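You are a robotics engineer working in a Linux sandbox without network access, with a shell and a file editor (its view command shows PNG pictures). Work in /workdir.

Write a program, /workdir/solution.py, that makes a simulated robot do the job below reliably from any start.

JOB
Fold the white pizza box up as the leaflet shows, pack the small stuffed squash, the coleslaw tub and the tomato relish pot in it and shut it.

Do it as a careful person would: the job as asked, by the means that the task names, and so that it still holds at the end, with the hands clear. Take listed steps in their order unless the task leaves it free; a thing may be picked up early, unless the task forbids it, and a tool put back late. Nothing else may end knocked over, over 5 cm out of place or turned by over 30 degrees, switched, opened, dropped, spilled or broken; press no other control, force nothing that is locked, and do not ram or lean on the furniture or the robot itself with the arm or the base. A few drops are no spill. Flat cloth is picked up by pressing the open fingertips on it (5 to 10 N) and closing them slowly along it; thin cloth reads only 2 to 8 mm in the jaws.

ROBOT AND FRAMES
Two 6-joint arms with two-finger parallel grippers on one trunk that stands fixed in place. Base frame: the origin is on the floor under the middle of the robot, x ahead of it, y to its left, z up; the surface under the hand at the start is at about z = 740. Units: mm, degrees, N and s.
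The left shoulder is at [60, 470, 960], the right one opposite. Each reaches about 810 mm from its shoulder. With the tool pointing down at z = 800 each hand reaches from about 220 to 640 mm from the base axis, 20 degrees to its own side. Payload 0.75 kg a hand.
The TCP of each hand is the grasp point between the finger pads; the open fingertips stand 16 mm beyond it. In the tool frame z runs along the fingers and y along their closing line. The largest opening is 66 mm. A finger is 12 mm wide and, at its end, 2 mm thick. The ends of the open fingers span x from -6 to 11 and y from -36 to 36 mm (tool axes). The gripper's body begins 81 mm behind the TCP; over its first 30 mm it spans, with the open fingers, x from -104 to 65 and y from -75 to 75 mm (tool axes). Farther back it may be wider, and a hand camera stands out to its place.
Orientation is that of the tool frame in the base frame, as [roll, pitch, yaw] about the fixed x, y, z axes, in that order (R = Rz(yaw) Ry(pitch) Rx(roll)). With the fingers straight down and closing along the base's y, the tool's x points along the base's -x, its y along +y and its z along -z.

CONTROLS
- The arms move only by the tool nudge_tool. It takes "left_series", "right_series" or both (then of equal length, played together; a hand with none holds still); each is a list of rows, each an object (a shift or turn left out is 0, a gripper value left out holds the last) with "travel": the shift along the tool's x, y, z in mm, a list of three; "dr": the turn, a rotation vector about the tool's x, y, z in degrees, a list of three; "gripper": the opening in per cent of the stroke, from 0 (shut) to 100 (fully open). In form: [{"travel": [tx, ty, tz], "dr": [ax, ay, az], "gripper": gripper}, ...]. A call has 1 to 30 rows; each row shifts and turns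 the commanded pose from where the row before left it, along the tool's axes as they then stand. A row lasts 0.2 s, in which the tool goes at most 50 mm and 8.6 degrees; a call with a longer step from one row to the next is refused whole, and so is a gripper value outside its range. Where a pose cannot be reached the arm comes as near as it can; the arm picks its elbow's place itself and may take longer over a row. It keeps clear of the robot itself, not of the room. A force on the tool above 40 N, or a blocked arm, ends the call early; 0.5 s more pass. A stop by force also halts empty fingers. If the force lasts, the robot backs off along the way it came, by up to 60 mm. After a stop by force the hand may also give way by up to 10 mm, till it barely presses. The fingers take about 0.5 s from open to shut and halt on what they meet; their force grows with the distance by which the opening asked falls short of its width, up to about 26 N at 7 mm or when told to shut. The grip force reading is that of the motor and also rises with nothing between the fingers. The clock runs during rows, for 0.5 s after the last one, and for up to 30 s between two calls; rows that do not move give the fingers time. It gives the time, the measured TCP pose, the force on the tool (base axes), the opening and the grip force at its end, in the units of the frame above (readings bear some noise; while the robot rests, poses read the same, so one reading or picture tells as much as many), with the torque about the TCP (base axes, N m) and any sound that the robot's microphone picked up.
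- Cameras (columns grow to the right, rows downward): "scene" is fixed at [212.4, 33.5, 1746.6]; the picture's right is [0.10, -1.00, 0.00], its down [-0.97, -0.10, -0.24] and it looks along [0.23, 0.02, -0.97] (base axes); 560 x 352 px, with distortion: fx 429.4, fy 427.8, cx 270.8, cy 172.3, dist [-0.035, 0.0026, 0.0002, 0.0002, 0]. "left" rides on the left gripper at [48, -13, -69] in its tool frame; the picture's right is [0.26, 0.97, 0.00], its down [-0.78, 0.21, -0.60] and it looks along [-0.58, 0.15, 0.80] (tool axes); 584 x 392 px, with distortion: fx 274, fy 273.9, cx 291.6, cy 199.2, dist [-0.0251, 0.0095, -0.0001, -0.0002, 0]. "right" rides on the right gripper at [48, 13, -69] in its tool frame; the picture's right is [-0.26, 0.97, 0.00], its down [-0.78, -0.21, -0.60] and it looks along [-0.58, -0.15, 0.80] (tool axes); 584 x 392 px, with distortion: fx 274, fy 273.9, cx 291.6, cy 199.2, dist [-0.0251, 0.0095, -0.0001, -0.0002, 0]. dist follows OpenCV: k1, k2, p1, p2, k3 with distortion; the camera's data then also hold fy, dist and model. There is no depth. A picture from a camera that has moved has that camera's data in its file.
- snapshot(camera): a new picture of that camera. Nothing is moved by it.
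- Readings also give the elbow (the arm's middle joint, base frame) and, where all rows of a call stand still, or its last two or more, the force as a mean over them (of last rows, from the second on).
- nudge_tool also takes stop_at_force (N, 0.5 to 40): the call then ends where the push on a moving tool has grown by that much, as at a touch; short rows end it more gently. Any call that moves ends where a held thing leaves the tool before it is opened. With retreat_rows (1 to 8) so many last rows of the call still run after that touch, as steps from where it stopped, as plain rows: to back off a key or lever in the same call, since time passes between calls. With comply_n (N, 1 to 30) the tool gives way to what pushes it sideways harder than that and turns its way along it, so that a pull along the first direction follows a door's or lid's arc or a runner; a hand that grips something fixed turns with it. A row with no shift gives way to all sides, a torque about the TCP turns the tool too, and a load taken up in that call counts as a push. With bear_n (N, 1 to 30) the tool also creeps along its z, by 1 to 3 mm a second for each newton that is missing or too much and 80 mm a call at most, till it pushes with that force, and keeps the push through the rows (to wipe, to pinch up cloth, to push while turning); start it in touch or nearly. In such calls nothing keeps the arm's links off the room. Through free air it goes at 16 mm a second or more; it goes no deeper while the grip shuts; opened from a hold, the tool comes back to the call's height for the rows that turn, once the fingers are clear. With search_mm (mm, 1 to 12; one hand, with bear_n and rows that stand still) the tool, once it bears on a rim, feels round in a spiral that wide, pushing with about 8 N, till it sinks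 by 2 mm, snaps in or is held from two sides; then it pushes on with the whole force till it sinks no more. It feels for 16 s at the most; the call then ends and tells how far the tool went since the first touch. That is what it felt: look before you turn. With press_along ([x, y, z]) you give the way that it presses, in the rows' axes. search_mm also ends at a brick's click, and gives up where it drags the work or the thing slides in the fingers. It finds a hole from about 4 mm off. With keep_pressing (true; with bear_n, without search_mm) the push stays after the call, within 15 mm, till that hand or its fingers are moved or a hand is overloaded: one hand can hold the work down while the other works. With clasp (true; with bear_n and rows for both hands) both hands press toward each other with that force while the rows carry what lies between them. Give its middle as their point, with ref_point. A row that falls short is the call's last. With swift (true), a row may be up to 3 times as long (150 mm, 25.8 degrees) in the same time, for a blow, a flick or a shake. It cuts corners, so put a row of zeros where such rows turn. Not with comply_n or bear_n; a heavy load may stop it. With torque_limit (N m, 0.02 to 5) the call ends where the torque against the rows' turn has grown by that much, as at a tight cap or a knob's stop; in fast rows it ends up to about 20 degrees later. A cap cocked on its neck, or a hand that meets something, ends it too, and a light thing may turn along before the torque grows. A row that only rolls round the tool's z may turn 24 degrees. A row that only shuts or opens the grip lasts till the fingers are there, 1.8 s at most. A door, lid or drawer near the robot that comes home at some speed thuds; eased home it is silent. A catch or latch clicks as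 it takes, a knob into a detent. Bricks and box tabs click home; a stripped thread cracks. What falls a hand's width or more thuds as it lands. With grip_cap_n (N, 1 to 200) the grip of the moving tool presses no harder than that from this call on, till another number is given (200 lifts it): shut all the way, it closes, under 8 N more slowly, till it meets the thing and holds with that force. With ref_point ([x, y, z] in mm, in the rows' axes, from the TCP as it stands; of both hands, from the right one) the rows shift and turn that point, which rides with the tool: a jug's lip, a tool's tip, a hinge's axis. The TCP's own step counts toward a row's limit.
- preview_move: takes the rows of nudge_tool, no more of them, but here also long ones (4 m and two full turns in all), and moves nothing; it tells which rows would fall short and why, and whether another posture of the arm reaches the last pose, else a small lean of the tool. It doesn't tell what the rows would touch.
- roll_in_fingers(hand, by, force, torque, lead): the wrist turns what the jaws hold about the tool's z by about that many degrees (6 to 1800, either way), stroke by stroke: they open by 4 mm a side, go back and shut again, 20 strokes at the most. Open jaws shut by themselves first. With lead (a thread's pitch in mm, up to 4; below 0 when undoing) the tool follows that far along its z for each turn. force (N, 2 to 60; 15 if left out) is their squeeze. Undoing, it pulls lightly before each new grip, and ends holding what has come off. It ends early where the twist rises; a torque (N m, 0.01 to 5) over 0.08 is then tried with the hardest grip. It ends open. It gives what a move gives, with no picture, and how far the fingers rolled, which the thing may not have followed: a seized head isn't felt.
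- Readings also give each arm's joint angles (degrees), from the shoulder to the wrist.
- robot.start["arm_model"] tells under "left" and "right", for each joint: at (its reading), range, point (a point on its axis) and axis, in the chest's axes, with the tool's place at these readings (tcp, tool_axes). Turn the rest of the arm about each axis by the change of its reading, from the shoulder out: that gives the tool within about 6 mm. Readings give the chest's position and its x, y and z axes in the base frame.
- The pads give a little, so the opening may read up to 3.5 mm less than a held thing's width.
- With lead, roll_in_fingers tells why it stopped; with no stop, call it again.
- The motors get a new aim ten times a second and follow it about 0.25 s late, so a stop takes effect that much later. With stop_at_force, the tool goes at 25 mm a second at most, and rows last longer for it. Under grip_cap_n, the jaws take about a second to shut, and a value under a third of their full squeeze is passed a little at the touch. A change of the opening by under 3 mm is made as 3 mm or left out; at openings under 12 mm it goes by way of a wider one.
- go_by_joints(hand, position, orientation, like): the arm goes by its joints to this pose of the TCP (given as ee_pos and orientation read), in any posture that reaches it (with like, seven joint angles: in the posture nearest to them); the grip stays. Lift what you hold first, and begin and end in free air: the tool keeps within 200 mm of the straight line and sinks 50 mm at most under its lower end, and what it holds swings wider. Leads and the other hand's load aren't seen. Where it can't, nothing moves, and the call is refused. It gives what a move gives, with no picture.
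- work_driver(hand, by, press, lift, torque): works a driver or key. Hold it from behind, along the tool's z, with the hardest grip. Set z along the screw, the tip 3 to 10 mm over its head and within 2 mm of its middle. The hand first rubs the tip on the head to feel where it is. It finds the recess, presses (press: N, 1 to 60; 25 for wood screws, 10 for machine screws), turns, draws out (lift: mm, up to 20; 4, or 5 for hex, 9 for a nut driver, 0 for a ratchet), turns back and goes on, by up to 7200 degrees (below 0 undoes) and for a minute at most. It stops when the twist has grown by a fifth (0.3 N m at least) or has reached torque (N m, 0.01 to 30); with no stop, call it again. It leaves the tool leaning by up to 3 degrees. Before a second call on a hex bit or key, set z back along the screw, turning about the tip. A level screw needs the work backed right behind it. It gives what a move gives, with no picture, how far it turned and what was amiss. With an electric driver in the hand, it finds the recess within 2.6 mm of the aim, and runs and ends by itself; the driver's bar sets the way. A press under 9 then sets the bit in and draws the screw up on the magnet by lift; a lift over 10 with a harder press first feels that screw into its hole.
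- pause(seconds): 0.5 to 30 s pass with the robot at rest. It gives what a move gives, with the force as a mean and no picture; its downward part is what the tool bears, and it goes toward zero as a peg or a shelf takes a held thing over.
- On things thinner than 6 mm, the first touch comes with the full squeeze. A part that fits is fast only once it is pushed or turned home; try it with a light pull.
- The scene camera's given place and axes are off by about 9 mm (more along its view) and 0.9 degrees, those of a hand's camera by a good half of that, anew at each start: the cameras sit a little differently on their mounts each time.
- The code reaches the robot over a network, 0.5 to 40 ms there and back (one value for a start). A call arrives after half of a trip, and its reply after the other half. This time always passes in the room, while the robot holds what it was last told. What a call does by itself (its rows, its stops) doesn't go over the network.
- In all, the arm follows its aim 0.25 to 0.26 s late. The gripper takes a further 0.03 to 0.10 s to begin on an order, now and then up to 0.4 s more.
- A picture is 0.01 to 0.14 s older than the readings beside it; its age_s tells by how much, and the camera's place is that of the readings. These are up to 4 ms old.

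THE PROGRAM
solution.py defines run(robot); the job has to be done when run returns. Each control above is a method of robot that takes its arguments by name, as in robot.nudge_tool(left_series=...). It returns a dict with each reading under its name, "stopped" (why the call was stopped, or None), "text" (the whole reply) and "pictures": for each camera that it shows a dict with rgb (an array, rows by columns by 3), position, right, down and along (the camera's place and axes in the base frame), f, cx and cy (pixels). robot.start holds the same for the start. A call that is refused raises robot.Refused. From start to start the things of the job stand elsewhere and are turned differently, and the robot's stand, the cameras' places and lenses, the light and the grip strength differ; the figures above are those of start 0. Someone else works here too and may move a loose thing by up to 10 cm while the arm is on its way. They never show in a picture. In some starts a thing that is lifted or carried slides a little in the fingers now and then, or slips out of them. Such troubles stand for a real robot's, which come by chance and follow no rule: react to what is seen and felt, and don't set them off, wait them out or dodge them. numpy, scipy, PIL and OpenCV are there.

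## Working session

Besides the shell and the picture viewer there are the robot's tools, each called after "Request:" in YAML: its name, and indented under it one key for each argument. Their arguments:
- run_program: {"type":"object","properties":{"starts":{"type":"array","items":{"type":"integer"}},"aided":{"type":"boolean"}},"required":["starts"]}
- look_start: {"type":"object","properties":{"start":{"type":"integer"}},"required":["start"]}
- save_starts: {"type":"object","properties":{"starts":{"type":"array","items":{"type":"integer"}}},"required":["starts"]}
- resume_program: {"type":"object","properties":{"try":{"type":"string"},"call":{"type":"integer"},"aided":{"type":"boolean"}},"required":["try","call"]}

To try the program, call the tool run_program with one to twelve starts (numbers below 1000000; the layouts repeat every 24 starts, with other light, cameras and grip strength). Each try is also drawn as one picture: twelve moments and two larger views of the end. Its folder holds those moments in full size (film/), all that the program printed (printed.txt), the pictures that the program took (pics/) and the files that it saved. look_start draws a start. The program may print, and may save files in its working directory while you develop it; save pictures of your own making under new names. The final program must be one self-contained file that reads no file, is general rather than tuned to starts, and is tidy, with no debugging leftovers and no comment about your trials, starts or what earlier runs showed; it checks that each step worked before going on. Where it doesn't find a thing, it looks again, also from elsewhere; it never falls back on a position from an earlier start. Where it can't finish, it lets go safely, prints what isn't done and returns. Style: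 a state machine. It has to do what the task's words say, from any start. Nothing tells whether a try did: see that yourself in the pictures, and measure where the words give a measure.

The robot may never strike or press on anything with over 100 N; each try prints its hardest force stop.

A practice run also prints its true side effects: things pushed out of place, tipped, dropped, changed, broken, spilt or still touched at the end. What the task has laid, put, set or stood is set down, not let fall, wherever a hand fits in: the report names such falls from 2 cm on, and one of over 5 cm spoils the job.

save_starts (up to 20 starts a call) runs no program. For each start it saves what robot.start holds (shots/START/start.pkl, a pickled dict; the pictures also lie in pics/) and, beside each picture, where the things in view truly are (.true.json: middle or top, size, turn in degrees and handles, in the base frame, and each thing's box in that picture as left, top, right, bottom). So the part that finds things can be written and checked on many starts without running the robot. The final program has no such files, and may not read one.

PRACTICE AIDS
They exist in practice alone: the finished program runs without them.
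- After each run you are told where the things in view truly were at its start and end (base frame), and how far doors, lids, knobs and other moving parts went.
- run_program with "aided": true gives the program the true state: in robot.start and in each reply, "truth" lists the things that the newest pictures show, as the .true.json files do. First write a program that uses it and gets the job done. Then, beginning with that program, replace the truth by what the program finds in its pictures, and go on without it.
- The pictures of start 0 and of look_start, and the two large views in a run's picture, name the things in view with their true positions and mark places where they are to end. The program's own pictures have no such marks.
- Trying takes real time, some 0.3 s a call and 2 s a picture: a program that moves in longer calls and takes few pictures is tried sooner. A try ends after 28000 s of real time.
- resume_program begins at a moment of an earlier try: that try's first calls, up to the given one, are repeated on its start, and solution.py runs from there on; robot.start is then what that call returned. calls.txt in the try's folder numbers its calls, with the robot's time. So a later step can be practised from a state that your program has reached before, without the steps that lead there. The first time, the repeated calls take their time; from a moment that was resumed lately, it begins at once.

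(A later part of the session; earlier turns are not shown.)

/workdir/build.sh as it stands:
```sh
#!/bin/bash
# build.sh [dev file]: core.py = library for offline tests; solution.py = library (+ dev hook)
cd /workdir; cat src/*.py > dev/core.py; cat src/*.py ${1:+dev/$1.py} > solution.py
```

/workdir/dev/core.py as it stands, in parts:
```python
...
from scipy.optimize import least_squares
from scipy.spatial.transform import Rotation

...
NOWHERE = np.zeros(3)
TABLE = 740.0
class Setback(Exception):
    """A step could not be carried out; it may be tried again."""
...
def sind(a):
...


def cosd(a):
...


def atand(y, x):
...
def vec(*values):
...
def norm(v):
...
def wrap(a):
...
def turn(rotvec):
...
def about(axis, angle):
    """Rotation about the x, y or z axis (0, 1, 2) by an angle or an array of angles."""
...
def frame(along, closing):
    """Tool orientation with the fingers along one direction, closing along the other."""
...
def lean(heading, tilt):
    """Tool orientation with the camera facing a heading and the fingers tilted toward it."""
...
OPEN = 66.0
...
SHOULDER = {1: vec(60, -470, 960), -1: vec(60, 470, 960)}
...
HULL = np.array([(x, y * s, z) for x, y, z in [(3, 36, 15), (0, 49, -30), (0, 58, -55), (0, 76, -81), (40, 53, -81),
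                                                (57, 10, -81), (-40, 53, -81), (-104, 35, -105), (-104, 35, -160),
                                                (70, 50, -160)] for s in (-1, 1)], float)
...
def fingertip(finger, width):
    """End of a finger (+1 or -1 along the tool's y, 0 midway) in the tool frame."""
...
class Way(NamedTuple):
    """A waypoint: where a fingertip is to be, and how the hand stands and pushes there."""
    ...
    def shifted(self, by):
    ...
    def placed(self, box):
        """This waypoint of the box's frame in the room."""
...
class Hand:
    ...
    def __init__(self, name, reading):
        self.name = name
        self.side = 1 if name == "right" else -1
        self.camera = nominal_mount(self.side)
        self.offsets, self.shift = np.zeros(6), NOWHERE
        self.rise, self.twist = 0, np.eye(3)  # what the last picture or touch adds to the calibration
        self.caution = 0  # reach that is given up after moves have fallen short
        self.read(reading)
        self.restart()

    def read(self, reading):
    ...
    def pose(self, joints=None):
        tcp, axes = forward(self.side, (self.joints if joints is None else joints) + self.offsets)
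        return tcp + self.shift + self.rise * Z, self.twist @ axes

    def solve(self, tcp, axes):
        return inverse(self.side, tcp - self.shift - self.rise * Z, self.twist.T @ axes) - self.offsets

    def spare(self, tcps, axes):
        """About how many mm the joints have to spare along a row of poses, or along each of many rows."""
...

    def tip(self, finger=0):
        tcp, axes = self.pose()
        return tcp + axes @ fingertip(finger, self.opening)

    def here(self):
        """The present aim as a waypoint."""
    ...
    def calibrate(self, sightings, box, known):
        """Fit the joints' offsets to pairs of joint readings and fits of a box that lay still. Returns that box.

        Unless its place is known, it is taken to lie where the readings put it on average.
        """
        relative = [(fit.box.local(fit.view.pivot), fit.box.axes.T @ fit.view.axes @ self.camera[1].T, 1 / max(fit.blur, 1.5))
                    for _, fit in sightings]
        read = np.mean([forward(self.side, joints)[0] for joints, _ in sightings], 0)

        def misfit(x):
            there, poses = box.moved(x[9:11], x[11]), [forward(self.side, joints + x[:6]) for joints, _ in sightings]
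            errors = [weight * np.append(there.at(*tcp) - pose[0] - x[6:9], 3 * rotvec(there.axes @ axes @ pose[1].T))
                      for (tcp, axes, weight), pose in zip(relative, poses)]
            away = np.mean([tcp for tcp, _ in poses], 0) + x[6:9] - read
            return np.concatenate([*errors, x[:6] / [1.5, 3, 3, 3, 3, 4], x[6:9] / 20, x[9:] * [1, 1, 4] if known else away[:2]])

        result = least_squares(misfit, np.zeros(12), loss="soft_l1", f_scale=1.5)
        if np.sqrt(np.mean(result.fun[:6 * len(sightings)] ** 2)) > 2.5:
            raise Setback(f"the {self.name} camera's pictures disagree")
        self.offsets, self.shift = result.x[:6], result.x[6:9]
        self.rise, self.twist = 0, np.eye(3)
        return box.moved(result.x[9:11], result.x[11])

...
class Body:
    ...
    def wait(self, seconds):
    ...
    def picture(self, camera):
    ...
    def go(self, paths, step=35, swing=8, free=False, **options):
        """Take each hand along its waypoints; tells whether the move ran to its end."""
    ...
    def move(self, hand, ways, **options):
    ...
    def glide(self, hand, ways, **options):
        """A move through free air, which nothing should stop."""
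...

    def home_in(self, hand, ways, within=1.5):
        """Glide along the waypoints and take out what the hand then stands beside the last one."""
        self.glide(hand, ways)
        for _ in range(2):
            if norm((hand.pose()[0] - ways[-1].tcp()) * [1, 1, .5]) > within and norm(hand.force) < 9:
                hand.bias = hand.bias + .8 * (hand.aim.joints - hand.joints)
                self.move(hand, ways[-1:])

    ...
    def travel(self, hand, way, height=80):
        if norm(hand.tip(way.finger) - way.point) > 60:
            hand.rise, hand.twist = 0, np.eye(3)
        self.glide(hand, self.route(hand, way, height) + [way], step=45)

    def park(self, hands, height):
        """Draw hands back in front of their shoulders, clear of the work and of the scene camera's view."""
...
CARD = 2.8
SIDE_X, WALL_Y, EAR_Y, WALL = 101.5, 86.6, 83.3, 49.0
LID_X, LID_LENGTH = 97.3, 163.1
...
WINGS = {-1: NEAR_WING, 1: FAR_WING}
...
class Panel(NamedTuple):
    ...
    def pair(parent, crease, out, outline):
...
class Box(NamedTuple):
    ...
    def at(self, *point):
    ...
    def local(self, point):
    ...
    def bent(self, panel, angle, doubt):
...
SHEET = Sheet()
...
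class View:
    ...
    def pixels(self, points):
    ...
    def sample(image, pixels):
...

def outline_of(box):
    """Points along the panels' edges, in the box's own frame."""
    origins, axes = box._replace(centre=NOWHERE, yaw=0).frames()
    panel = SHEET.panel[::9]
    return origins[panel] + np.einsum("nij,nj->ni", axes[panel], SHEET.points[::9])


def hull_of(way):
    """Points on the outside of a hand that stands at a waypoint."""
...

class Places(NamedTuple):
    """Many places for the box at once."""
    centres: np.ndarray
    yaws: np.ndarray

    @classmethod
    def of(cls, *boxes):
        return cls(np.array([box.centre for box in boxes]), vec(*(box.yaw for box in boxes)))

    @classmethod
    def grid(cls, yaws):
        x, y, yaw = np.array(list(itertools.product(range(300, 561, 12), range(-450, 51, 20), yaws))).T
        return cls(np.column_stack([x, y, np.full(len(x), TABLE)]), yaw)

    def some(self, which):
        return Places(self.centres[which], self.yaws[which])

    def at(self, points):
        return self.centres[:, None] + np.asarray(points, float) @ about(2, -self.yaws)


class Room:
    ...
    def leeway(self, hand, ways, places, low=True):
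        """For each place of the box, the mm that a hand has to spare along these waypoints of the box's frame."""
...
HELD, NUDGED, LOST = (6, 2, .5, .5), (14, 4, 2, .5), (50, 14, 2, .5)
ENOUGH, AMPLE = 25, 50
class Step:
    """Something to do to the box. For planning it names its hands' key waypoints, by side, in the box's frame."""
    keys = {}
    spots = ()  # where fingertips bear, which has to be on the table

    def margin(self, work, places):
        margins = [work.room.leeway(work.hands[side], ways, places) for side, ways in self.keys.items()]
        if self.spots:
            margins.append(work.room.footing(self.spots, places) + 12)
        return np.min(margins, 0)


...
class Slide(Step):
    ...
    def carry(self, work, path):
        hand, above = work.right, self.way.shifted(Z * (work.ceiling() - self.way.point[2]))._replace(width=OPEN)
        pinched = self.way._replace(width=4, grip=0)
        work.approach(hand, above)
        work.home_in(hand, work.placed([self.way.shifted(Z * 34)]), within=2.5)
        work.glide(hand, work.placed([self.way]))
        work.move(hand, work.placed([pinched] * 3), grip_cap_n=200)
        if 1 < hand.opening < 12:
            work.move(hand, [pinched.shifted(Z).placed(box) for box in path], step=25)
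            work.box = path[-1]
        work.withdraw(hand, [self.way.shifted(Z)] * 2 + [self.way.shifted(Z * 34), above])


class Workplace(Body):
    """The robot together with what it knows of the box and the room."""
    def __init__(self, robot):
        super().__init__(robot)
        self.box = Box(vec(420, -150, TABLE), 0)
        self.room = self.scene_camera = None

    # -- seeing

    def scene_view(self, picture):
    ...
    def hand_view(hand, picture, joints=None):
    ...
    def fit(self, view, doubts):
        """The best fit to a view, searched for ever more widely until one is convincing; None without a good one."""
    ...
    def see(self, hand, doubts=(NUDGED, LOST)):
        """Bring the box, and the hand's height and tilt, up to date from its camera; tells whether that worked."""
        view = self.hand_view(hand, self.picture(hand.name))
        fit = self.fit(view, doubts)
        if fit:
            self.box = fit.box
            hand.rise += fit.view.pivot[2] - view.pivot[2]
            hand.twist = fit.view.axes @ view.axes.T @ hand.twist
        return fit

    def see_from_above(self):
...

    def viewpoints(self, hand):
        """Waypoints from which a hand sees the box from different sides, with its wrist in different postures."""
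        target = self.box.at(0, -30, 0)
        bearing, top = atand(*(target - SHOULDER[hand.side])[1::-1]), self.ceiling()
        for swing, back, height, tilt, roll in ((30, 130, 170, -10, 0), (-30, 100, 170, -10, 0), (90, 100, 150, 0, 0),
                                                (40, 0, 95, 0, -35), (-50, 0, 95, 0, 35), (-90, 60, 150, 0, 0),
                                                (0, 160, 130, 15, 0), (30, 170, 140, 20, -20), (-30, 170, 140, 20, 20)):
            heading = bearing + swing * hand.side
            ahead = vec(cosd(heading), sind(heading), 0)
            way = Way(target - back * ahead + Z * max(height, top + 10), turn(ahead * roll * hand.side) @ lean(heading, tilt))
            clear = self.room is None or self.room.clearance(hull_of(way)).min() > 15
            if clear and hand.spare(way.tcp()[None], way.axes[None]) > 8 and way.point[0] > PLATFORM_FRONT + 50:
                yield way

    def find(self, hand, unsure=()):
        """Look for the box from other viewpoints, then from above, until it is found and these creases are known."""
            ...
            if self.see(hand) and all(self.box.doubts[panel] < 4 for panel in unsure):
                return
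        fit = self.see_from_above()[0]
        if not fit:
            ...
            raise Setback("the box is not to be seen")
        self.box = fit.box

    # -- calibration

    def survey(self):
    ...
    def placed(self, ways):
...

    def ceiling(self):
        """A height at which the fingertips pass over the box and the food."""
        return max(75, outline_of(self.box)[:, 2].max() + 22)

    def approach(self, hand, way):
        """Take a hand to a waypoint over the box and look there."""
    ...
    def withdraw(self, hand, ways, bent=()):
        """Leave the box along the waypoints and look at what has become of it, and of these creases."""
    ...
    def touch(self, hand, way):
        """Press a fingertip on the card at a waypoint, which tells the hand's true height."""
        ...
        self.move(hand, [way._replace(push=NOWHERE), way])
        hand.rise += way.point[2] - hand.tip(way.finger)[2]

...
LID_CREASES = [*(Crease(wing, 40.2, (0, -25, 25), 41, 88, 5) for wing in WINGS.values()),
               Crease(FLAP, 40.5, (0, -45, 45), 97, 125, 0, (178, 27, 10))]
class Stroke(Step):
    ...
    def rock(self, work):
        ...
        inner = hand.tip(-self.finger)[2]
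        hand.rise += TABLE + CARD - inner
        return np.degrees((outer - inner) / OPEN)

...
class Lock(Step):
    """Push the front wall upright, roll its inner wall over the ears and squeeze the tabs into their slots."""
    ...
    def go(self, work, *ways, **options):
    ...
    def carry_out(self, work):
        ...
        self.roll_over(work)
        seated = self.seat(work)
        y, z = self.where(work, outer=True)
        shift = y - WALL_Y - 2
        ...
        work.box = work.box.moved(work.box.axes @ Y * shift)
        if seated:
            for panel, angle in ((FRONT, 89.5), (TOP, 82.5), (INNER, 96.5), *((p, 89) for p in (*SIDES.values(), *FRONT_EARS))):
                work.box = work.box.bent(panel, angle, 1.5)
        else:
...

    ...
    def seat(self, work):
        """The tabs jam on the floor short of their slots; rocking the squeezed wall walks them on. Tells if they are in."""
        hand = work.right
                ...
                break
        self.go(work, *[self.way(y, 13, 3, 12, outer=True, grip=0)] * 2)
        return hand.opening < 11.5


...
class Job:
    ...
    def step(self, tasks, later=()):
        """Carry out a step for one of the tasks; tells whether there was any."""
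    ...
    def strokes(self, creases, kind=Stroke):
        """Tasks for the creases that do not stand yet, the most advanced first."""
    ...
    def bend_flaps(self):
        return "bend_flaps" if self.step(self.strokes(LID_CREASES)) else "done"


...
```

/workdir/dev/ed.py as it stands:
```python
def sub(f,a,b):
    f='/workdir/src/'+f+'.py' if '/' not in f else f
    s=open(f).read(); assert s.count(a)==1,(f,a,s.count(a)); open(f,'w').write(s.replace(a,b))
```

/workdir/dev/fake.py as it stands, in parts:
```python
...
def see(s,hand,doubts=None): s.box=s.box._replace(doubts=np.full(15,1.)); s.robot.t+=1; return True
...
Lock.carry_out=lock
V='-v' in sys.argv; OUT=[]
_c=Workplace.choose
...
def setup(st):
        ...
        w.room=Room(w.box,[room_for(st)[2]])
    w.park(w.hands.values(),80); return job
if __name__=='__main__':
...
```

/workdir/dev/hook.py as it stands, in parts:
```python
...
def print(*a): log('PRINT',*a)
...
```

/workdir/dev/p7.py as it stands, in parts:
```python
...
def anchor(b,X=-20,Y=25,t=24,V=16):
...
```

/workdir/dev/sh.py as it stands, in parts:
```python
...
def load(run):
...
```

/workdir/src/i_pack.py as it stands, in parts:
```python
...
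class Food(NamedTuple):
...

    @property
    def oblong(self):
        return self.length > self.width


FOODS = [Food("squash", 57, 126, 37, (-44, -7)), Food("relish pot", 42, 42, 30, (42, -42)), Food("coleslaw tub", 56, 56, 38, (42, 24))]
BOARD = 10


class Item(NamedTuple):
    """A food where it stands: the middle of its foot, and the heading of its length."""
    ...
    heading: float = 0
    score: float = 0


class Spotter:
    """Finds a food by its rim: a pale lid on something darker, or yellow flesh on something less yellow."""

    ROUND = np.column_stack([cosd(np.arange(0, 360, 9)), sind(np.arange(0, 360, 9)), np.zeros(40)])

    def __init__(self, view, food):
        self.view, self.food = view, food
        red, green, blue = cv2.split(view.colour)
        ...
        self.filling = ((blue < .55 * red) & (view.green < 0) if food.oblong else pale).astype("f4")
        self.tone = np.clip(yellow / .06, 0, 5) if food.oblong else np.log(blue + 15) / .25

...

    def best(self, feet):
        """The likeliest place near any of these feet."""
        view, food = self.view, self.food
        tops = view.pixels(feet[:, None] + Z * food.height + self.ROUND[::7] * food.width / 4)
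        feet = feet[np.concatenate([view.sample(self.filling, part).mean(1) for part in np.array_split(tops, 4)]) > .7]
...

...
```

View /workdir/v/m.png

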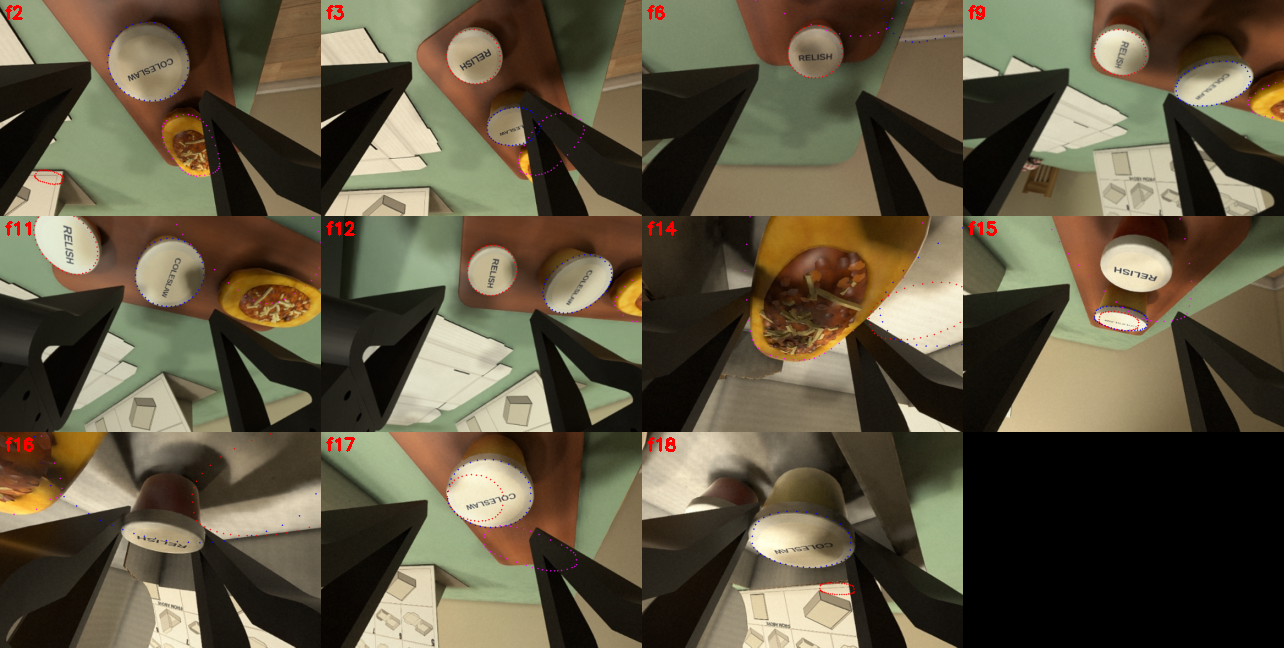

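```bash
cd /workdir; cat > src/h_lid.py <<'E'


# ---------------------------------------------------------------- the lid

def by_lid(x, along, out, back, total):
    """A point along the lid from its crease and out from its inner face, with the back wall and the lid at these angles."""
    return (vec(x, -WALL_Y - WALL * cosd(back), CARD / 2 + WALL * sind(back))
            + along * vec(0, -cosd(total), sind(total)) + out * vec(0, sind(total), cosd(total)))


def lid_angle(box):
    return box.angles[BACK] + box.angles[LID]


class RaiseLid(Step):
    """The left hand holds the floor down. The right one lifts the lid by a wing, then takes it in the fork of its
    fingers and leans it far over the box, so that it stays standing."""
    PRESS, FARTHEST = 18, 152

    def __init__(self, box, heading, tilt, wing, finger):
        ahead = vec(cosd(heading), sind(heading), 0)
        self.anchor = Way(vec(-20, 5, CARD), frame(ahead * sind(tilt) - Z * cosd(tilt), -ahead), 0)
        self.wing, self.finger, self.flat = wing, finger, lid_angle(box) < 14
        self.keys = {-1: [self.anchor.shifted(Z * 90), self.anchor, self.retreat()],
                     1: [self.fork(22, back=90)] + [self.fork(angle) for angle in (22, 60, 97, 125, self.FARTHEST)]}
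        self.more_keys = {1: [self.pinch(0, 50, 95), self.pinch(0, 50), self.pinch(62)]} if self.flat else {}

    @classmethod
    def options(cls, box):
        return [cls(box, *anchor, wing, finger) for anchor in ((-79, 28), (-58, 36)) for wing in (1, -1) for finger in (1, -1)]

    def retreat(self):
        return self.anchor.shifted(vec(-10, 170, 135))

    def pinch(self, angle, width=3, height=9, inset=2):
        return Way(by_lid(self.wing * (LID_X - inset), 75, height, angle, angle), about(0, -.45 * angle) @ frame(-Z, -X),
                   width, self.wing, grip=0 if width <= 3 else None)

    def fork(self, angle, width=OPEN, off=0, down=0, back=0):
        """The lower fingertip lies on the lid's outer face, and the flap between the fingers."""
        axes = about(0, np.clip(160 - angle, 12, 75)) @ frame(-Z, Y * self.finger)
        point = by_lid(0, 113 + np.clip((70 - angle) / 3, 0, 15), -CARD / 2 - off, min(angle, 90), angle)
        return Way(point - back * axes[:, 2], axes, width, -self.finger, down * vec(0, cosd(angle), -sind(angle)))

    def carry_out(self, work):
        left = work.left
        work.park([work.right], work.ceiling())
        if not left.calibrated:
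            work.calibrate(left)
        work.approach(left, self.anchor.shifted(Z * 90)._replace(width=OPEN))
        work.glide(left, work.placed([self.anchor.shifted(Z * 60), self.anchor.shifted(Z * 10)]), grip_cap_n=200)
        work.touch(left, self.anchor._replace(push=-Z * self.PRESS))
        if self.flat:
            self.lift(work)
        self.lean_over(work)
        for panel, angle, doubt in ((BACK, 46, 7), (LID, 30, 7), (NEAR_WING, 38, 6), (FAR_WING, 38, 6), (FLAP, 103, 3)):
            work.box = work.box.bent(panel, angle, doubt)
        work.park([work.right], work.ceiling() + 15)
        work.glide(left, [left.here()._replace(width=OPEN)] * 3)
        if not work.see(left) or work.box.doubts[[BACK, LID]].max() > 4:
            work.find(left, (BACK, LID))

    def lift(self, work):
        hand = work.right
        work.approach(hand, self.pinch(0, OPEN, 95, 6))
        work.home_in(hand, work.placed([self.pinch(0, 52, 50, 6), self.pinch(0, 52, 9, 6)]))
        closing = [self.pinch(0, *way) for way in ((36, 6, 4), (28, 7, 3), (20, 8), (12, 9))]
        work.move(hand, work.placed(closing + [self.pinch(0)] * 3), grip_cap_n=16)
        if not 1 < hand.opening < 6:
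            raise Setback("the lid's wing is not between the fingers")
        if not work.move(hand, work.placed([self.pinch(angle) for angle in (10, 20, 30, 40, 50, 62)]), step=12):
            work.box = work.box.bent(BACK, 10, 8)
            raise Setback("the lid's wing slipped away")
        work.wait(4)
        work.move(hand, work.placed([self.pinch(angle) for angle in (50, 40, 32)]), step=20)
        work.move(hand, work.placed([self.pinch(32, width, inset=5) for width in (15, 30, 45, 50)]))
        work.box = work.box.bent(BACK, 21, 6).bent(WINGS[self.wing], 50, 4)
        work.withdraw(hand, [self.pinch(32, 50, inset=5).shifted(Z * 50), self.pinch(0, OPEN, 160, 5)])
        if lid_angle(work.box) < 14:
            raise Setback("the lid has not come up")

    def lean_over(self, work):
        hand, left, start = work.right, work.left, lid_angle(work.box)
        work.travel(hand, self.fork(start, off=9, back=90).placed(work.box), work.ceiling() + 30)
        work.home_in(hand, work.placed([self.fork(start, off=9, back=55)]), within=2.5)
        work.glide(hand, work.placed([self.fork(start, off=9)]), step=20)
        work.move(hand, work.placed([self.fork(angle) for angle in np.linspace(start, 97, 9)]), step=15)
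        work.move(hand, work.placed([self.fork(97, 46)] * 2 + [self.fork(97, 46, down=8)]), grip_cap_n=200)
        work.move(left, work.placed([self.anchor, self.anchor.shifted(-85 * self.anchor.axes[:, 2]), self.retreat()]))
        onward = ((105, 46, 7), (115, 46, 5), (125, 46, 3), (135, 50, 0), (145, 50, 0), (self.FARTHEST, 50, 0))
        if work.move(hand, work.placed([self.fork(angle, width, down=down) for angle, width, down in onward]), step=12):
            work.wait(10)
        work.move(hand, work.placed([self.fork(angle, 52) for angle in (140, 130, 120)]
                                    + [self.fork(angle, off=.9 * (120 - angle)) for angle in (110, 100, 90, 80)]
                                    + [self.fork(80, off=36, back=60)]), step=15)


class Clasp(Step):
    """With shut fingers, each hand lays a wing in by its edge, and both bring the lid down between them.

    Near the end the fingers roll inward from the wings' edges onto the lid's, so that the walls can pass.
    """
    ALONG, LEAD, DRIFT, OUT, ROLLED = 105, 7, 19, 26.5, 147

    def __init__(self, box):
        self.back, self.start = box.angles[BACK], lid_angle(box)
        self.wings = {side: box.angles[wing] for side, wing in WINGS.items()}
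        self.keys = {side: [self.lookout(side), self.on_wing(side, self.start, 0, gap=40), self.on_wing(side, 122, 1),
                            self.on_wing(side, self.ROLLED, 1), self.on_lid(side, 173, 9), self.on_lid(side, 173, 12, gap=25, up=70)]
                     for side in WINGS}

    def point(self, x, along, out, total):
        share = np.clip((total - self.start) / (135 - self.start), 0, 1)
        return by_lid(x, along, out, self.back + (90 - self.back) * share, total) + Y * self.DRIFT * share

    @staticmethod
    def axes(side, total, out):
        trail = np.interp(total, [77, 110, 150, 175], [36, 28, 8, 0])
        return frame(-vec(side * sind(out), -cosd(out) * sind(trail), cosd(out) * cosd(trail)), -X)

    def lookout(self, side):
        return Way(vec(side * 185, -110, 225), self.axes(side, 175, self.OUT))

    def on_wing(self, side, total, share, press=0, gap=0):
        wing = self.wings[side] + (93 - self.wings[side]) * share
        x = LID_X + 40 * cosd(wing) + CARD / 2 * sind(wing) + 1.1 + gap
        return Way(self.point(side * x, self.ALONG, 40 * sind(wing) + self.LEAD, total), self.axes(side, total, self.OUT),
                   0, push=-X * side * press)

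    def on_lid(self, side, total, out, press=0, gap=0, up=0):
        fingers = self.axes(side, self.ROLLED, self.OUT)[:, 2]
        depth = (40 + self.LEAD + CARD / 2) / (fingers @ vec(0, sind(self.ROLLED), cosd(self.ROLLED)))
        along = self.ALONG - depth * (fingers @ vec(0, -cosd(self.ROLLED), sind(self.ROLLED)))
        axes = self.axes(side, total, out)
        contact = self.point(side * (LID_X + CARD / 2 + gap), along, -CARD / 2, total) + Z * up
        return Way(contact + axes @ vec(0, -side * (2.08 + .434 * depth), depth), axes, 0, push=-X * side * press)

    def both(self, work, way, poses, **options):
        return work.go({hand: work.placed([way(side, *pose) for pose in poses]) for side, hand in work.hands.items()}, **options)

    def carry_out(self, work):
        work.approach(work.right, self.lookout(1))
        work.travel(work.left, self.lookout(-1).placed(work.box), work.ceiling())
        work.align(work.left)
        self.__init__(work.box)
        for side, hand in work.hands.items():
            work.home_in(hand, work.placed([self.on_wing(side, self.start, 0, gap=gap) for gap in (45, 12)]), grip_cap_n=200)
        laying = [(self.start, share, press) for share, press in ((0, 0), (.15, 0), (.3, 1), (.45, 2), (.6, 3), (.7, 4))]
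        rising = [(total, .7, 5) for total in np.linspace(self.start, max(self.start, 110), 6)[1:]]
        tucking = [(114, .8, 6), (118, .9, 7)] + [(total, 1, 8) for total in range(122, self.ROLLED + 1, 5)]
        rolling = [(self.ROLLED + k, out, 8) for k, out in enumerate((21, 15, 9))] + [(total, 9, 8) for total in (154, 159, 164, 169, 173)]
        stages = ([(self.on_wing, laying), (self.on_wing, rising)] + [(self.on_wing, [pose] * 2) for pose in tucking]
                  + [(self.on_lid, [pose] * 2) for pose in rolling])
        if not all(self.both(work, way, poses) for way, poses in stages):
            work.box = work.box.bent(BACK, 60, 14).bent(LID, 45, 14)
            raise Setback("the lid would not come down")
        self.both(work, self.on_lid, [(173, 9, 4), (173, 9), (173, 9, 0, 15), (173, 12, 0, 25, 70)])
        work.park([work.left], 90)
        work.glide(work.right, [work.right.here().shifted(Z * 40)._replace(width=OPEN)])
        shut = work.box.bent(BACK, 87, 3).bent(LID, 77, 6).bent(NEAR_WING, 89, 2).bent(FAR_WING, 89, 2)
        work.decide(work.right, [shut, work.box.bent(BACK, 55, 10).bent(LID, 42, 10)])


class Press(Step):
    """Push the lid down until it is flush with the walls."""
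    SPOT = vec(0, 52, WALL + CARD)

    def __init__(self, heading, tilt):
        self.way = Way(self.SPOT, lean(heading, tilt), 0)
        self.keys = {1: [self.way.shifted(Z * 85), self.way]}

    @classmethod
    def options(cls):
        return [cls(heading, tilt) for tilt in (0, 18) for heading in (90, 135, 45, 0, 180)]

    def carry_out(self, work):
        hand, above = work.right, self.way.shifted(Z * 85)._replace(width=OPEN)
        work.approach(hand, above)
        work.home_in(hand, work.placed([self.way.shifted(Z * 62)]), grip_cap_n=200)
        work.move(hand, work.placed([self.way]), step=8)
        for press in (3, 6, 9, 13, 17):
            if work.box.local(hand.tip())[2] > self.SPOT[2] + 1.5:
                work.move(hand, work.placed([self.way._replace(push=-Z * press)]))
        work.wait(8)
        work.box = work.box.bent(BACK, 89, 2).bent(LID, 88, 5)
        work.withdraw(hand, [self.way, self.way.shifted(Z * 40), above], [LID])
E
cd dev; cat > _f.py <<'E'
from ed import sub
sub('b_arm','''        self.rise, self.twist = 0, np.eye(3)  # what the last picture or touch adds to the calibration
''','''        self.calibrated = False
        self.amends, self.twist = NOWHERE, np.eye(3)  # what the last picture or touch adds to the calibration
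''')
sub('b_arm','self.shift + self.rise * Z, self.twist','self.shift + self.amends, self.twist')
sub('b_arm','self.shift - self.rise * Z,','self.shift - self.amends,')
sub('b_arm','''        self.offsets, self.shift = result.x[:6], result.x[6:9]
        self.rise, self.twist = 0, np.eye(3)
''','''        self.offsets, self.shift, self.calibrated = result.x[:6], result.x[6:9], True
        self.amends, self.twist = NOWHERE, np.eye(3)
''')
sub('b_arm','hand.rise, hand.twist = 0, np.eye(3)','hand.amends, hand.twist = NOWHERE, np.eye(3)')
sub('b_arm','''    def tip(self, finger=0):''','''    def raised(self, by):
        """The hand has turned out to be so much higher than was thought."""
        self.amends = self.amends + Z * by

    def tip(self, finger=0):''')
sub('b_arm','''within=1.5):
        """Glide along the waypoints and take out what the hand then stands beside the last one."""
        self.glide(hand, ways)''','''within=1.5, **options):
        """Glide along the waypoints and take out what the hand then stands beside the last one."""
        self.glide(hand, ways, **options)''')
sub('f_work','hand.rise += way.point[2] - hand.tip(way.finger)[2]','hand.raised(way.point[2] - hand.tip(way.finger)[2])')
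sub('g_fold','hand.rise += TABLE + CARD - inner','hand.raised(TABLE + CARD - inner)')
sub('f_work','''            hand.rise += fit.view.pivot[2] - view.pivot[2]
            hand.twist = fit.view.axes @ view.axes.T @ hand.twist
        return fit
''','''            hand.raised(fit.view.pivot[2] - view.pivot[2])
            hand.twist = fit.view.axes @ view.axes.T @ hand.twist
        return fit

    def align(self, hand):
        """Make a hand agree with the other one about where the box is."""
        known = self.box
        if self.see(hand):
            tcp = hand.pose()[0]
            apart = known.at(*self.box.local(tcp)) - tcp
            if norm(apart) > 15:
                raise Setback("the box was not where it had been")
            hand.amends, hand.twist = hand.amends + apart, known.axes @ self.box.axes.T @ hand.twist
            self.box = self.box._replace(centre=known.centre, yaw=known.yaw)

    def decide(self, hand, shapes):
        """Of the shapes that the box may now have, take the one that the pictures bear out best."""
        self.box = shapes[0]
        for way in [None, *itertools.islice(self.viewpoints(hand, max(map(self.ceiling, shapes))), 3)]:
            if way:
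                self.travel(hand, way, max(map(self.ceiling, shapes)))
            view, fits = self.hand_view(hand, self.picture(hand.name)), []
            for self.box in shapes:
                fits.append(self.fit(view, [NUDGED]))
            best = max(filter(None, fits), key=lambda fit: fit.score, default=None)
            if best and best.share > .72 and best.score > 25:
                self.box = best.box
                return
        self.box = shapes[0]
        self.find(hand)
''')
sub('f_work','''    def viewpoints(self, hand):''','''    def viewpoints(self, hand, top=0):''')
sub('f_work','''        bearing, top = atand(*(target - SHOULDER[hand.side])[1::-1]), self.ceiling()''','''        bearing, top = atand(*(target - SHOULDER[hand.side])[1::-1]), max(top, self.ceiling())''')
sub('f_work','''    def ceiling(self):
        """A height at which the fingertips pass over the box and the food."""
        return max(75, outline_of(self.box)[:, 2].max() + 22)''','''    def ceiling(self, box=None):
        """A height at which the fingertips pass over the box and the food."""
        return max(75, outline_of(box or self.box)[:, 2].max() + 22)''')
sub('f_work','''    keys = {}
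''','''    keys = more_keys = {}
''')
sub('f_work','for side, ways in self.keys.items()]','for side, ways in (*self.keys.items(), *self.more_keys.items())]')
sub('f_work','''        self.room = self.scene_camera = None
''','''        self.room = self.scene_camera = None
        self.items, self.packed = {}, set()
''')
sub('a_geom','''from scipy.spatial.transform''','''from scipy.spatial import ConvexHull
from scipy.spatial.transform''')
sub('e_room','''def outline_of(box):''','''def outline_of(box, every=9):''')
sub('e_room','''    panel = SHEET.panel[::9]
    return origins[panel] + np.einsum("nij,nj->ni", axes[panel], SHEET.points[::9])''','''    panel = SHEET.panel[::every]
    return origins[panel] + np.einsum("nij,nj->ni", axes[panel], SHEET.points[::every])''')
sub('e_room','''class Places(NamedTuple):''','''def gap(way, points):
    """About how near a hand that stands at a waypoint comes to any of these points."""
    hull, lens = hull_of(way), way.tcp() + np.array([(66, 28, -66), (66, -28, -66)]) @ way.axes.T
    parts = hull[HULL[:, 2] >= -81], np.vstack([hull[HULL[:, 2] <= -81], lens])
    faces = [ConvexHull(part).equations for part in parts]
    return min((points @ face[:, :3].T + face[:, 3]).max(1).min() for face in faces)


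class Places(NamedTuple):''')
sub('i_pack','''else np.log(blue + 15) / .25''','''else (
            np.log((blue + 15) / np.sqrt(red + 15)) / .15 - .6 * np.clip(view.green, 0, 2))''')
sub('i_pack','''    score: float = 0
''','''    score: float = 0

    def body(self):
        """Points round its top."""
        rim = Spotter.ROUND * vec(self.food.length, self.food.width, 0) / 2
        return self.foot + Z * self.food.height + rim @ about(2, self.heading).T

    def seated(self, level):
        return self._replace(foot=vec(*self.foot[:2], level))
''')
sub('i_pack','''    @property
    def oblong(self):
        return self.length > self.width
''','''    @property
    def oblong(self):
        return self.length > self.width

    def packed(self):
        """The food in its place, in the box's frame."""
        return Item(self, vec(*self.spot, CARD), 90)
''')
sub('i_pack','''    def best(self, feet):
        """The likeliest place near any of these feet."""
        view, food = self.view, self.food
''','''    def best(self, middle, reach, shunned=()):
        """The likeliest place within some reach of a point, away from the shunned ones."""
        view, food = self.view, self.food
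        feet = middle + 4 * np.array([(x, y, 0) for x in range(-reach // 4, reach // 4 + 1) for y in range(-reach // 4, reach // 4 + 1)])
        for point in shunned:
            feet = feet[norm((feet - point)[:, :2]) > 25]
''')
open('../src/i_pack.py','a').write('''

class Grip(NamedTuple):
    """How a hand stands to hold a food: the camera's heading, the lean toward it, and the lean to the side."""
    side: int
    heading: float
    tilt: float
    roll: float = 0

    def way(self, item, back=0, up=0):
        axes = turn(vec(cosd(self.heading), sind(self.heading), 0) * self.roll) @ lean(self.heading, self.tilt)
        tcp = item.foot + Z * (item.food.height - 7 + up) - back * axes[:, 2]
        return Way(tcp + axes @ fingertip(0, 0), axes)

    def lookout(self, item):
        way = self.way(item, 42 + .27 * item.food.length)
        return way.shifted(way.axes[:, 0] * .24 * item.food.length)

    def awkwardness(self):
        return .35 * self.tilt + .6 * abs(self.roll)


class Pack(Step):
    """Take a food from above, carry it level just over the walls and set it down in its place."""
    CARRY, SQUEEZE = 62, 5.5

    def __init__(self, item, pick, heading, room):
        self.item, self.pick, self.place, self.room = item, pick, pick._replace(heading=heading), room
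        self.keys = {pick.side: [self.place.way(item.food.packed(), up=up) for up in (self.CARRY, 0)]}

    @classmethod
    def options(cls, work, item):
        obstacles = np.vstack([outline_of(work.box, 1), *(food.packed().body() for food in work.packed)])
        options = []
        for pick, room in cls.grips(work, item):
            for heading in (90, -90) if item.food.oblong else range(-170, 181, 20):
                place = pick._replace(heading=heading)
                if min(gap(place.way(item.food.packed(), *off), obstacles) for off in ((0, 0), (0, 30), (30, cls.CARRY))) > 6:
                    options.append(cls(item, pick, heading, room))
        return options

    @staticmethod
    def grips(work, item):
        """For each hand and lean, the best way to take a food where it stands, and the room it leaves."""
        others = np.vstack([work.box.centre + outline_of(work.box, 2) @ work.box.axes.T,
                            *(other.body() for other in work.items.values() if other.food != item.food)])
        rolls = (0, 9, -9, 18, -18) if item.food.oblong else (0,)
        for (side, hand), tilt, roll in itertools.product(work.hands.items(), (0, 14, 27, 38), rolls):
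            bearing = atand(*(item.foot - SHOULDER[side])[1::-1])
            headings = item.heading + vec(0, 180) if item.food.oblong else bearing + vec(0, 20, -20, 45, -45, 75, -75)
            rooms = []
            for grip in (Grip(side, heading, tilt, roll) for heading in headings):
                ways = [grip.lookout(item), grip.way(item), grip.way(item, up=Pack.CARRY)]
                room = min(work.room.leeway(hand, ways, Places(NOWHERE[None], vec(0)), low=False)[0], AMPLE - grip.awkwardness())
                if room > 5 and gap(ways[1], others) > 5:
                    rooms.append((grip, room))
            if rooms:
                yield max(rooms, key=lambda pair: pair[1])

    def spin(self, yaw):
        return wrap(self.place.heading + yaw - self.pick.heading)

    def margin(self, work, places):
        start, end = self.pick.way(self.item, up=self.CARRY), self.keys[self.pick.side][0]
        shares = vec(0, .33, .67, 1)
        tcps = start.tcp() + shares[:, None] * (places.at([end.tcp()]) - start.tcp())
        axes = about(2, shares * self.spin(places.yaws)[:, None]) @ start.axes
        return np.minimum(np.minimum(super().margin(work, places), work.hands[self.pick.side].spare(tcps, axes)), self.room)

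    def carry_out(self, work):
        hand, food = work.hands[self.pick.side], self.item.food
        work.park([work.hands[-hand.side]], work.ceiling())
        self.aim(work, hand)
        width = self.take(work, hand)

        def held(ways):
            return [way._replace(width=width, grip=0) for way in ways]

        def over(share):
            start, end = self.item.seated(TABLE + CARD), work.box.at(*food.packed().foot)
            return self.pick._replace(heading=self.pick.heading + share * self.spin(work.box.yaw)).way(
                start._replace(foot=start.foot + share * (end - start.foot)), up=self.CARRY)

        self.carry(work, hand, held([over(share) for share in np.linspace(0, .6, 4)]), step=20)
        aimed = work.box
        if work.see(hand) and norm(work.box.centre - aimed.centre) > 22 and self.margin(work, Places.of(work.box))[0] < 0:
            self.carry(work, hand, held([over(.3), over(0), self.pick.way(self.item, up=12), self.pick.way(self.item, up=1)]), step=15)
            raise Setback("the box was not where it had been")
        self.carry(work, hand, held([over(.8), over(1), *work.placed([self.place.way(food.packed(), up=14)])]), step=15)
        self.carry(work, hand, held(work.placed([self.place.way(food.packed(), up=up) for up in (7, 1)])), step=5)
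        work.move(hand, work.placed([self.place.way(food.packed(), up=1)] * 3))
        work.packed.add(food)
        del work.items[food]
        work.glide(hand, work.placed([self.place.way(food.packed(), *off) for off in ((0, 30), (30, self.CARRY))]), step=20)

    def aim(self, work, hand):
        """Look at the food from just above, and correct the grip."""
        food = self.item.food
        work.travel(hand, self.pick.lookout(self.item), self.CARRY + 30 if hand is work.left else work.ceiling())
        seen = work.spot(hand, food, self.item.foot, 120)
        if not seen:
            work.lose(food)
            raise Setback(f"the {food.name} is not where it was")
        spin = (seen.heading - self.item.heading + 90) % 180 - 90 if food.oblong else 0
        if norm((seen.foot - self.item.foot)[:2]) > 20 or abs(spin) > 10:
            raise Setback(f"the {food.name} is not quite where it was")
        self.item, self.pick = seen, self.pick._replace(heading=self.pick.heading + spin)

    def take(self, work, hand):
        """Close on the food gently and lift it; returns the opening."""
        food, grasp = self.item.food, self.pick.way(self.item)
        work.home_in(hand, [self.pick.way(self.item, 36)])
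        work.glide(hand, [grasp], step=12)
        work.move(hand, [grasp._replace(grip=0)] * 9, grip_cap_n=self.SQUEEZE + 1.5 * (not food.oblong))
        if abs(hand.opening - food.width + 2) > 6:
            raise Setback(f"the {food.name} is not between the fingers")
        return hand.opening

    def carry(self, work, hand, ways, **options):
        before = hand.opening
        if not work.move(hand, ways, free=True, **options) or hand.opening < before - 6:
            work.lose(self.item.food)
            raise Setback(f"the {self.item.food.name} did not stay in the fingers")
''')
sub('f_work','''    # -- calibration
''','''    def spot(self, hand, food, near, reach):
        """Look for a food with a hand's camera, and note where it stands."""
        view = self.hand_view(hand, self.picture(hand.name))
        return self.note(view, Spotter(view, food).best(vec(*near[:2], TABLE + BOARD), reach, self.shunned(food)), .55)

    def shunned(self, food):
        return self.misses + [self.box.at(*other.packed().foot) for other in self.packed if other != food]

    def note(self, view, item, least):
        """Take a likely sighting as known, standing in the box, on the bare table or on the board."""
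        if item.score < least:
            return None
        around = view.pixels(item.seated(TABLE).foot + Spotter.ROUND * (item.food.width / 2 + 12))
        bare = np.mean(view.sample(view.green, around[None]) > .55) > .4
        boxed = np.all(np.abs(self.box.local(item.foot)[:2]) < (SIDE_X, WALL_Y))
        self.items[item.food] = item.seated(TABLE + (CARD if boxed else 0 if bare else BOARD))
        return self.items[item.food]

    def lose(self, food):
        self.items.pop(food, None)

    def find_food(self, foods):
        """Look for these foods from above, then with the hands' cameras across the table."""
        self.park(self.hands.values(), self.ceiling())
        view = self.scene_view(self.picture("scene"))
        for food in foods:
            self.note(view, Spotter(view, food).best(vec(480, 40, TABLE + BOARD), 400, self.shunned(food)), .8)
        for side, heading in ((-1, -25), (-1, -55), (-1, 0), (1, 55), (1, 25)):
            if all(food in self.items for food in foods):
                return
            hand, ahead = self.hands[side], vec(cosd(heading), sind(heading), 0)
            self.travel(hand, Way(SHOULDER[side] + 370 * ahead + Z * 30, lean(heading, -5)), 250)
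            for food in set(foods) - set(self.items):
                self.spot(hand, food, SHOULDER[side] + 500 * ahead, 240)
        if any(food not in self.items for food in foods):
            self.misses = []
            raise Setback("some of the food is not to be seen")

    # -- calibration
''')
sub('f_work','self.items, self.packed = {}, set()','self.items, self.packed, self.misses = {}, set(), []')
sub('i_pack','''        if not seen:
            work.lose(food)
''','''        if not seen:
            work.lose(food)
            work.misses.append(self.item.foot)
''')
sub('j_main','''        return "bend_flaps" if self.step(self.strokes(LID_CREASES)) else "done"
''','''        later = [RaiseLid.options(self.work.box)]
        return "bend_flaps" if self.step(self.strokes(LID_CREASES), later) else "raise_lid"

    def raise_lid(self):
        if lid_angle(self.work.box) > 62:
            return "pack"
        self.step([RaiseLid.options(self.work.box)])
        return "raise_lid"

    def pack(self):
        work = self.work
        left = [food for food in FOODS if food not in work.packed]
        if not left:
            return "tuck_lid"
        if any(food not in work.items for food in left):
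            work.find_food([food for food in left if food not in work.items])
        tasks = [Pack.options(work, work.items[food]) for food in left]
        if not tasks[0]:
            work.lose(left[0])
            raise Setback(f"the {left[0].name} is out of reach")
        self.step(tasks[:1], [task for task in tasks[1:] if task])
        return "pack"

    def tuck_lid(self):
        if lid_angle(self.work.box) > 145:
            return "press_lid"
        self.step([[Clasp(self.work.box)]])
        return "tuck_lid"

    def press_lid(self):
        angle = lid_angle(self.work.box)
        if angle > 174 or angle <= 145:
            return "clear_hands" if angle > 145 else "tuck_lid"
        self.step([Press.options()])
        return "press_lid"

    def clear_hands(self):
        self.work.park(self.work.hands.values(), self.work.ceiling())
        print("The box is folded, packed and shut.")
        return "done"
''')
sub('g_fold','''        seated = self.seat(work)
''','''        work.heard = ""
        self.seat(work)
        seated = 6.5 < hand.opening < 11.5
''')
sub('g_fold','''walks them on. Tells if they are in."""''','''walks them on."""''')
sub('g_fold','''        self.go(work, *[self.way(y, 13, 3, 12, outer=True, grip=0)] * 2)
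        return hand.opening < 11.5
''','''        self.go(work, *[self.way(y, 13, 3, 12, outer=True, grip=0)] * 2)
''')
sub('g_fold','''        if seated:
            for panel''','''        if "click" in work.heard:
            for panel''')
sub('f_work','''        hand, above = work.right, self.way.shifted(Z * (work.ceiling() - self.way.point[2]))._replace(width=OPEN)
        pinched = self.way._replace(width=4, grip=0)
''','''        hand, above = work.right, self.way.shifted(Z * 60)._replace(width=OPEN)
        pinched = self.way._replace(width=4, grip=0)
        work.park([work.left], work.ceiling())
''')
E
python3 _f.py; cd ..; ./build.sh; cd dev; python3 - <<'E'
s=open('fake.py').read()
s=s.replace("V='-v' in","""Workplace.align=lambda s,h:None
def decide(s,h,sh): s.box=sh[0]._replace(doubts=np.full(15,1.))
Workplace.decide=decide
def calibrate(s,h):
    n=len(list(s.viewpoints(h))); h.calibrated=True
    if n<5: OUT.append('views%d'%n)
Workplace.calibrate=calibrate
def find_food(s,foods):
    s.park(s.hands.values(),s.ceiling())
    for f in foods: s.items[f]=s.true[f]
Workplace.find_food=find_food
Workplace.spot=lambda s,h,f,n,r:s.items[f]
def take(s,w,h):
    w.glide(h,[s.pick.way(s.item)]); OUT.append('%s%s%d/%d'%(s.item.food.name[:2],h.name[0].upper(),s.pick.tilt,s.pick.roll)); return 50
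Pack.take=take
Pack.carry=lambda s,w,h,ways,**k:w.move(h,ways)
_seat=Lock.seat
def seat(s,w): _seat(s,w); w.heard='click'
Lock.seat=seat
core.print=lambda *a:OUT.append('"%s"'%a[0][-34:]) if 'shut.' not in a[0] and not (OUT and OUT[-1][1:-1]==a[0][-34:]) else 0
V='-v' in""")
s=s.replace("    w.park(w.hands.values(),80); return job","""    w.true={}
    for g in glob.glob(f'../shots/{st}/pics/*.true.json'):
        for t in json.load(open(g))['things']:
            for f in FOODS:
                if f.name in t['name']: w.true[f]=Item(f,vec(*t['centre'][:2],750),t['yaw']+90)
    w.park(w.hands.values(),80); return job""")
open('fake.py','w').write(s)
E
nproc; (for g in "0 1 2 3 4 5" "6 7 8 9 10 11" "12 13 14 15 16 17" "18 19 20 21 22 23"; do python3 fake.py $g > /tmp/fk_${g%% *}.txt 2>&1 & done; wait); cat /tmp/fk_{0,6,12,18}.txt | sed 's/SIDES.*FLAPS/../' | cut -c1-330
```

```text
2
0 [437. -16.] -5 .. >420,-50,0 LID PACK sqL27/0 >384,30,0 "the right arm does not reach there" "he job got no further than 'pack'." t=718 calls 342 cpu 10.7
1 [ 479. -153.] 11 .. >432,-70,10 >468,-70,-30 LID >408,-90,-10 views4 PACK "pack: the squash is out of reach" "he job got no further than 'pack'." t=729 calls 353 cpu 9.6
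2 [384. -87.] -4 .. >372,-290,40 LID >348,-130,0 views2 PACK sqL27/0 >360,10,0 reL14/0 coL0/0 LID >384,-110,-50 LID HANDS t=838 calls 398 cpu 8.4
3 [396. -74.] -11 .. >528,-70,-20 LID >408,-90,-10 views4 PACK sqL27/0 >372,30,-10 "the right arm does not reach there" "he job got no further than 'pack'." t=724 calls 345 cpu 13.8
4 [427. -85.] -17 .. >468,-50,-20 LID >396,-90,0 views4 PACK sqL27/0 >360,10,0 reL14/0 coL0/0 LID >360,-110,-50 LID HANDS t=831 calls 402 cpu 8.0
5 [ 357. -168.] 2 .. >360,-330,40 LID >348,-130,0 views2 PACK sqL27/0 >324,-30,-100 reL0/0 coL14/0 LID >360,-170,-60 LID HANDS t=820 calls 396 cpu 9.4
6 [ 410. -210.] 3 .. >360,-330,40 LID >348,-130,0 views2 PACK sqL27/0 reR14/0 coR27/0 LID >372,-130,-50 LID HANDS t=807 calls 389 cpu 6.7
7 [320. -24.] -1 .. >444,-30,-20 >468,10,-10 LID >384,-50,-10 PACK sqL14/0 >348,10,-10 "the right arm does not reach there" "he job got no further than 'pack'." t=739 calls 351 cpu 10.2
8 [ 327. -151.] 30 .. >444,-330,20 >432,-350,20 LID >384,-110,20 views3 PACK sqL27/0 >324,-30,-100 reL0/0 coL14/0 LID >336,-170,-60 LID HANDS t=902 calls 426 cpu 7.7
9 [ 440. -197.] -14 .. >324,-450,20 LID >336,-130,0 views2 PACK sqL27/0 reR14/0 coR27/0 LID >360,-170,-60 LID HANDS t=818 calls 396 cpu 5.3
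10 [ 411. -145.] -5 .. >372,-370,30 LID >408,-90,-10 views4 PACK sqL27/0 reR27/0 >312,-30,0 "the right arm does not reach there" >312,-30,0 "the right arm does not reach there" >312,-30,0 "the right arm does not reach there" >312,-30,0 "the right arm does not reach there" >312,-30,0 "the right arm does not reach there" >312,-30,
11 [ 427. -154.] -4 .. >528,-90,-40 LID >396,-90,-10 views4 PACK "pack: the squash is out of reach" "he job got no further than 'pack'." t=692 calls 336 cpu 8.0
12 [ 422. -164.] 0 .. >420,-370,20 LID >396,-90,0 views4 PACK sqL27/0 >396,-30,0 reL27/0 coL14/0 LID >420,-130,-60 "the right arm does not reach there" "ob got no further than 'tuck lid'." t=763 calls 367 cpu 8.1
13 [411. -48.] 23 .. >432,50,0 LID >420,-50,20 PACK sqL27/0 >360,30,20 reL14/0 coL0/0 LID >408,-130,-60 LID HANDS t=877 calls 415 cpu 6.6
14 [ 392. -203.] -11 .. >336,-450,20 LID >336,-130,0 views2 PACK sqL27/0 >312,-30,-10 "the right arm does not reach there" "he job got no further than 'pack'." t=720 calls 344 cpu 9.1
15 [427. -47.] 20 .. LID >432,-90,10 views3 PACK sqL27/0 >372,30,10 reL14/0 coL0/0 LID >432,-110,-60 "the right arm does not reach there" >432,-110,-60 "the right arm does not reach there" >432,-110,-60 "the right arm does not reach there" >432,-110,-60 "the right arm does not reach there" >432,-110,-60 "the right arm does not r
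16 [346. -91.] 7 .. >336,-10,10 >336,-10,20 LID >372,-50,-10 PACK sqL14/0 >300,10,0 "the right arm does not reach there" >300,10,0 "the right arm does not reach there" >300,10,0 "the right arm does not reach there" >300,10,0 "the right arm does not reach there" >300,10,0 "the right arm does not reach there" >300,10,0 "the right 
17 [366.  -7.] 13 .. >396,-110,10 LID views3 PACK sqL27/0 >360,10,10 reL14/0 coL0/0 LID >384,-150,-60 LID HANDS t=879 calls 413 cpu 7.0
18 [ 511. -321.] 9 .. >420,-390,20 LID >396,-150,-10 views3 PACK >408,-170,-10 >408,-170,-10 >408,-170,-10 >408,-170,-10 "here is no room to work at the box" >408,-170,-10 >408,-170,-10 >408,-170,-10 >408,-170,-10 "here is no room to work at the box" >408,-170,-10 >408,-170,-10 >408,-170,-10 >408,-170,-10 "here is no room to wor
19 [ 415. -232.] -6 .. >372,-430,20 LID >348,-130,0 views2 PACK sqL27/0 reR27/0 coR27/0 LID >372,-170,-60 LID HANDS t=816 calls 395 cpu 5.6
20 [437. -44.] -11 .. >552,-70,-20 LID >408,-90,-10 views4 PACK sqL27/0 >420,10,-10 "the right arm does not reach there" "he job got no further than 'pack'." t=731 calls 348 cpu 12.3
21 [404. -35.] 6 .. >456,10,-10 LID >432,-70,10 views3 PACK sqL27/0 >384,10,10 reL14/0 coL0/0 LID >372,-130,-50 LID HANDS t=893 calls 423 cpu 6.9
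22 [ 311. -292.] -2 .. >300,-450,30 >312,-430,20 LID >300,-170,10 views2 PACK >336,-130,10 sqL27/0 reR0/0 coR14/0 LID >336,-170,10 >336,-190,-80 Clas!17 LID HANDS t=886 calls 424 cpu 8.2
23 [ 456. -147.] 8 .. >468,-70,-30 LID >432,-70,10 views3 PACK sqL27/0 >420,-10,10 reL27/0 coL14/0 LID >432,-130,-60 "the right arm does not reach there" "ob got no further than 'tuck lid'." t=792 calls 377 cpu 7.8
```

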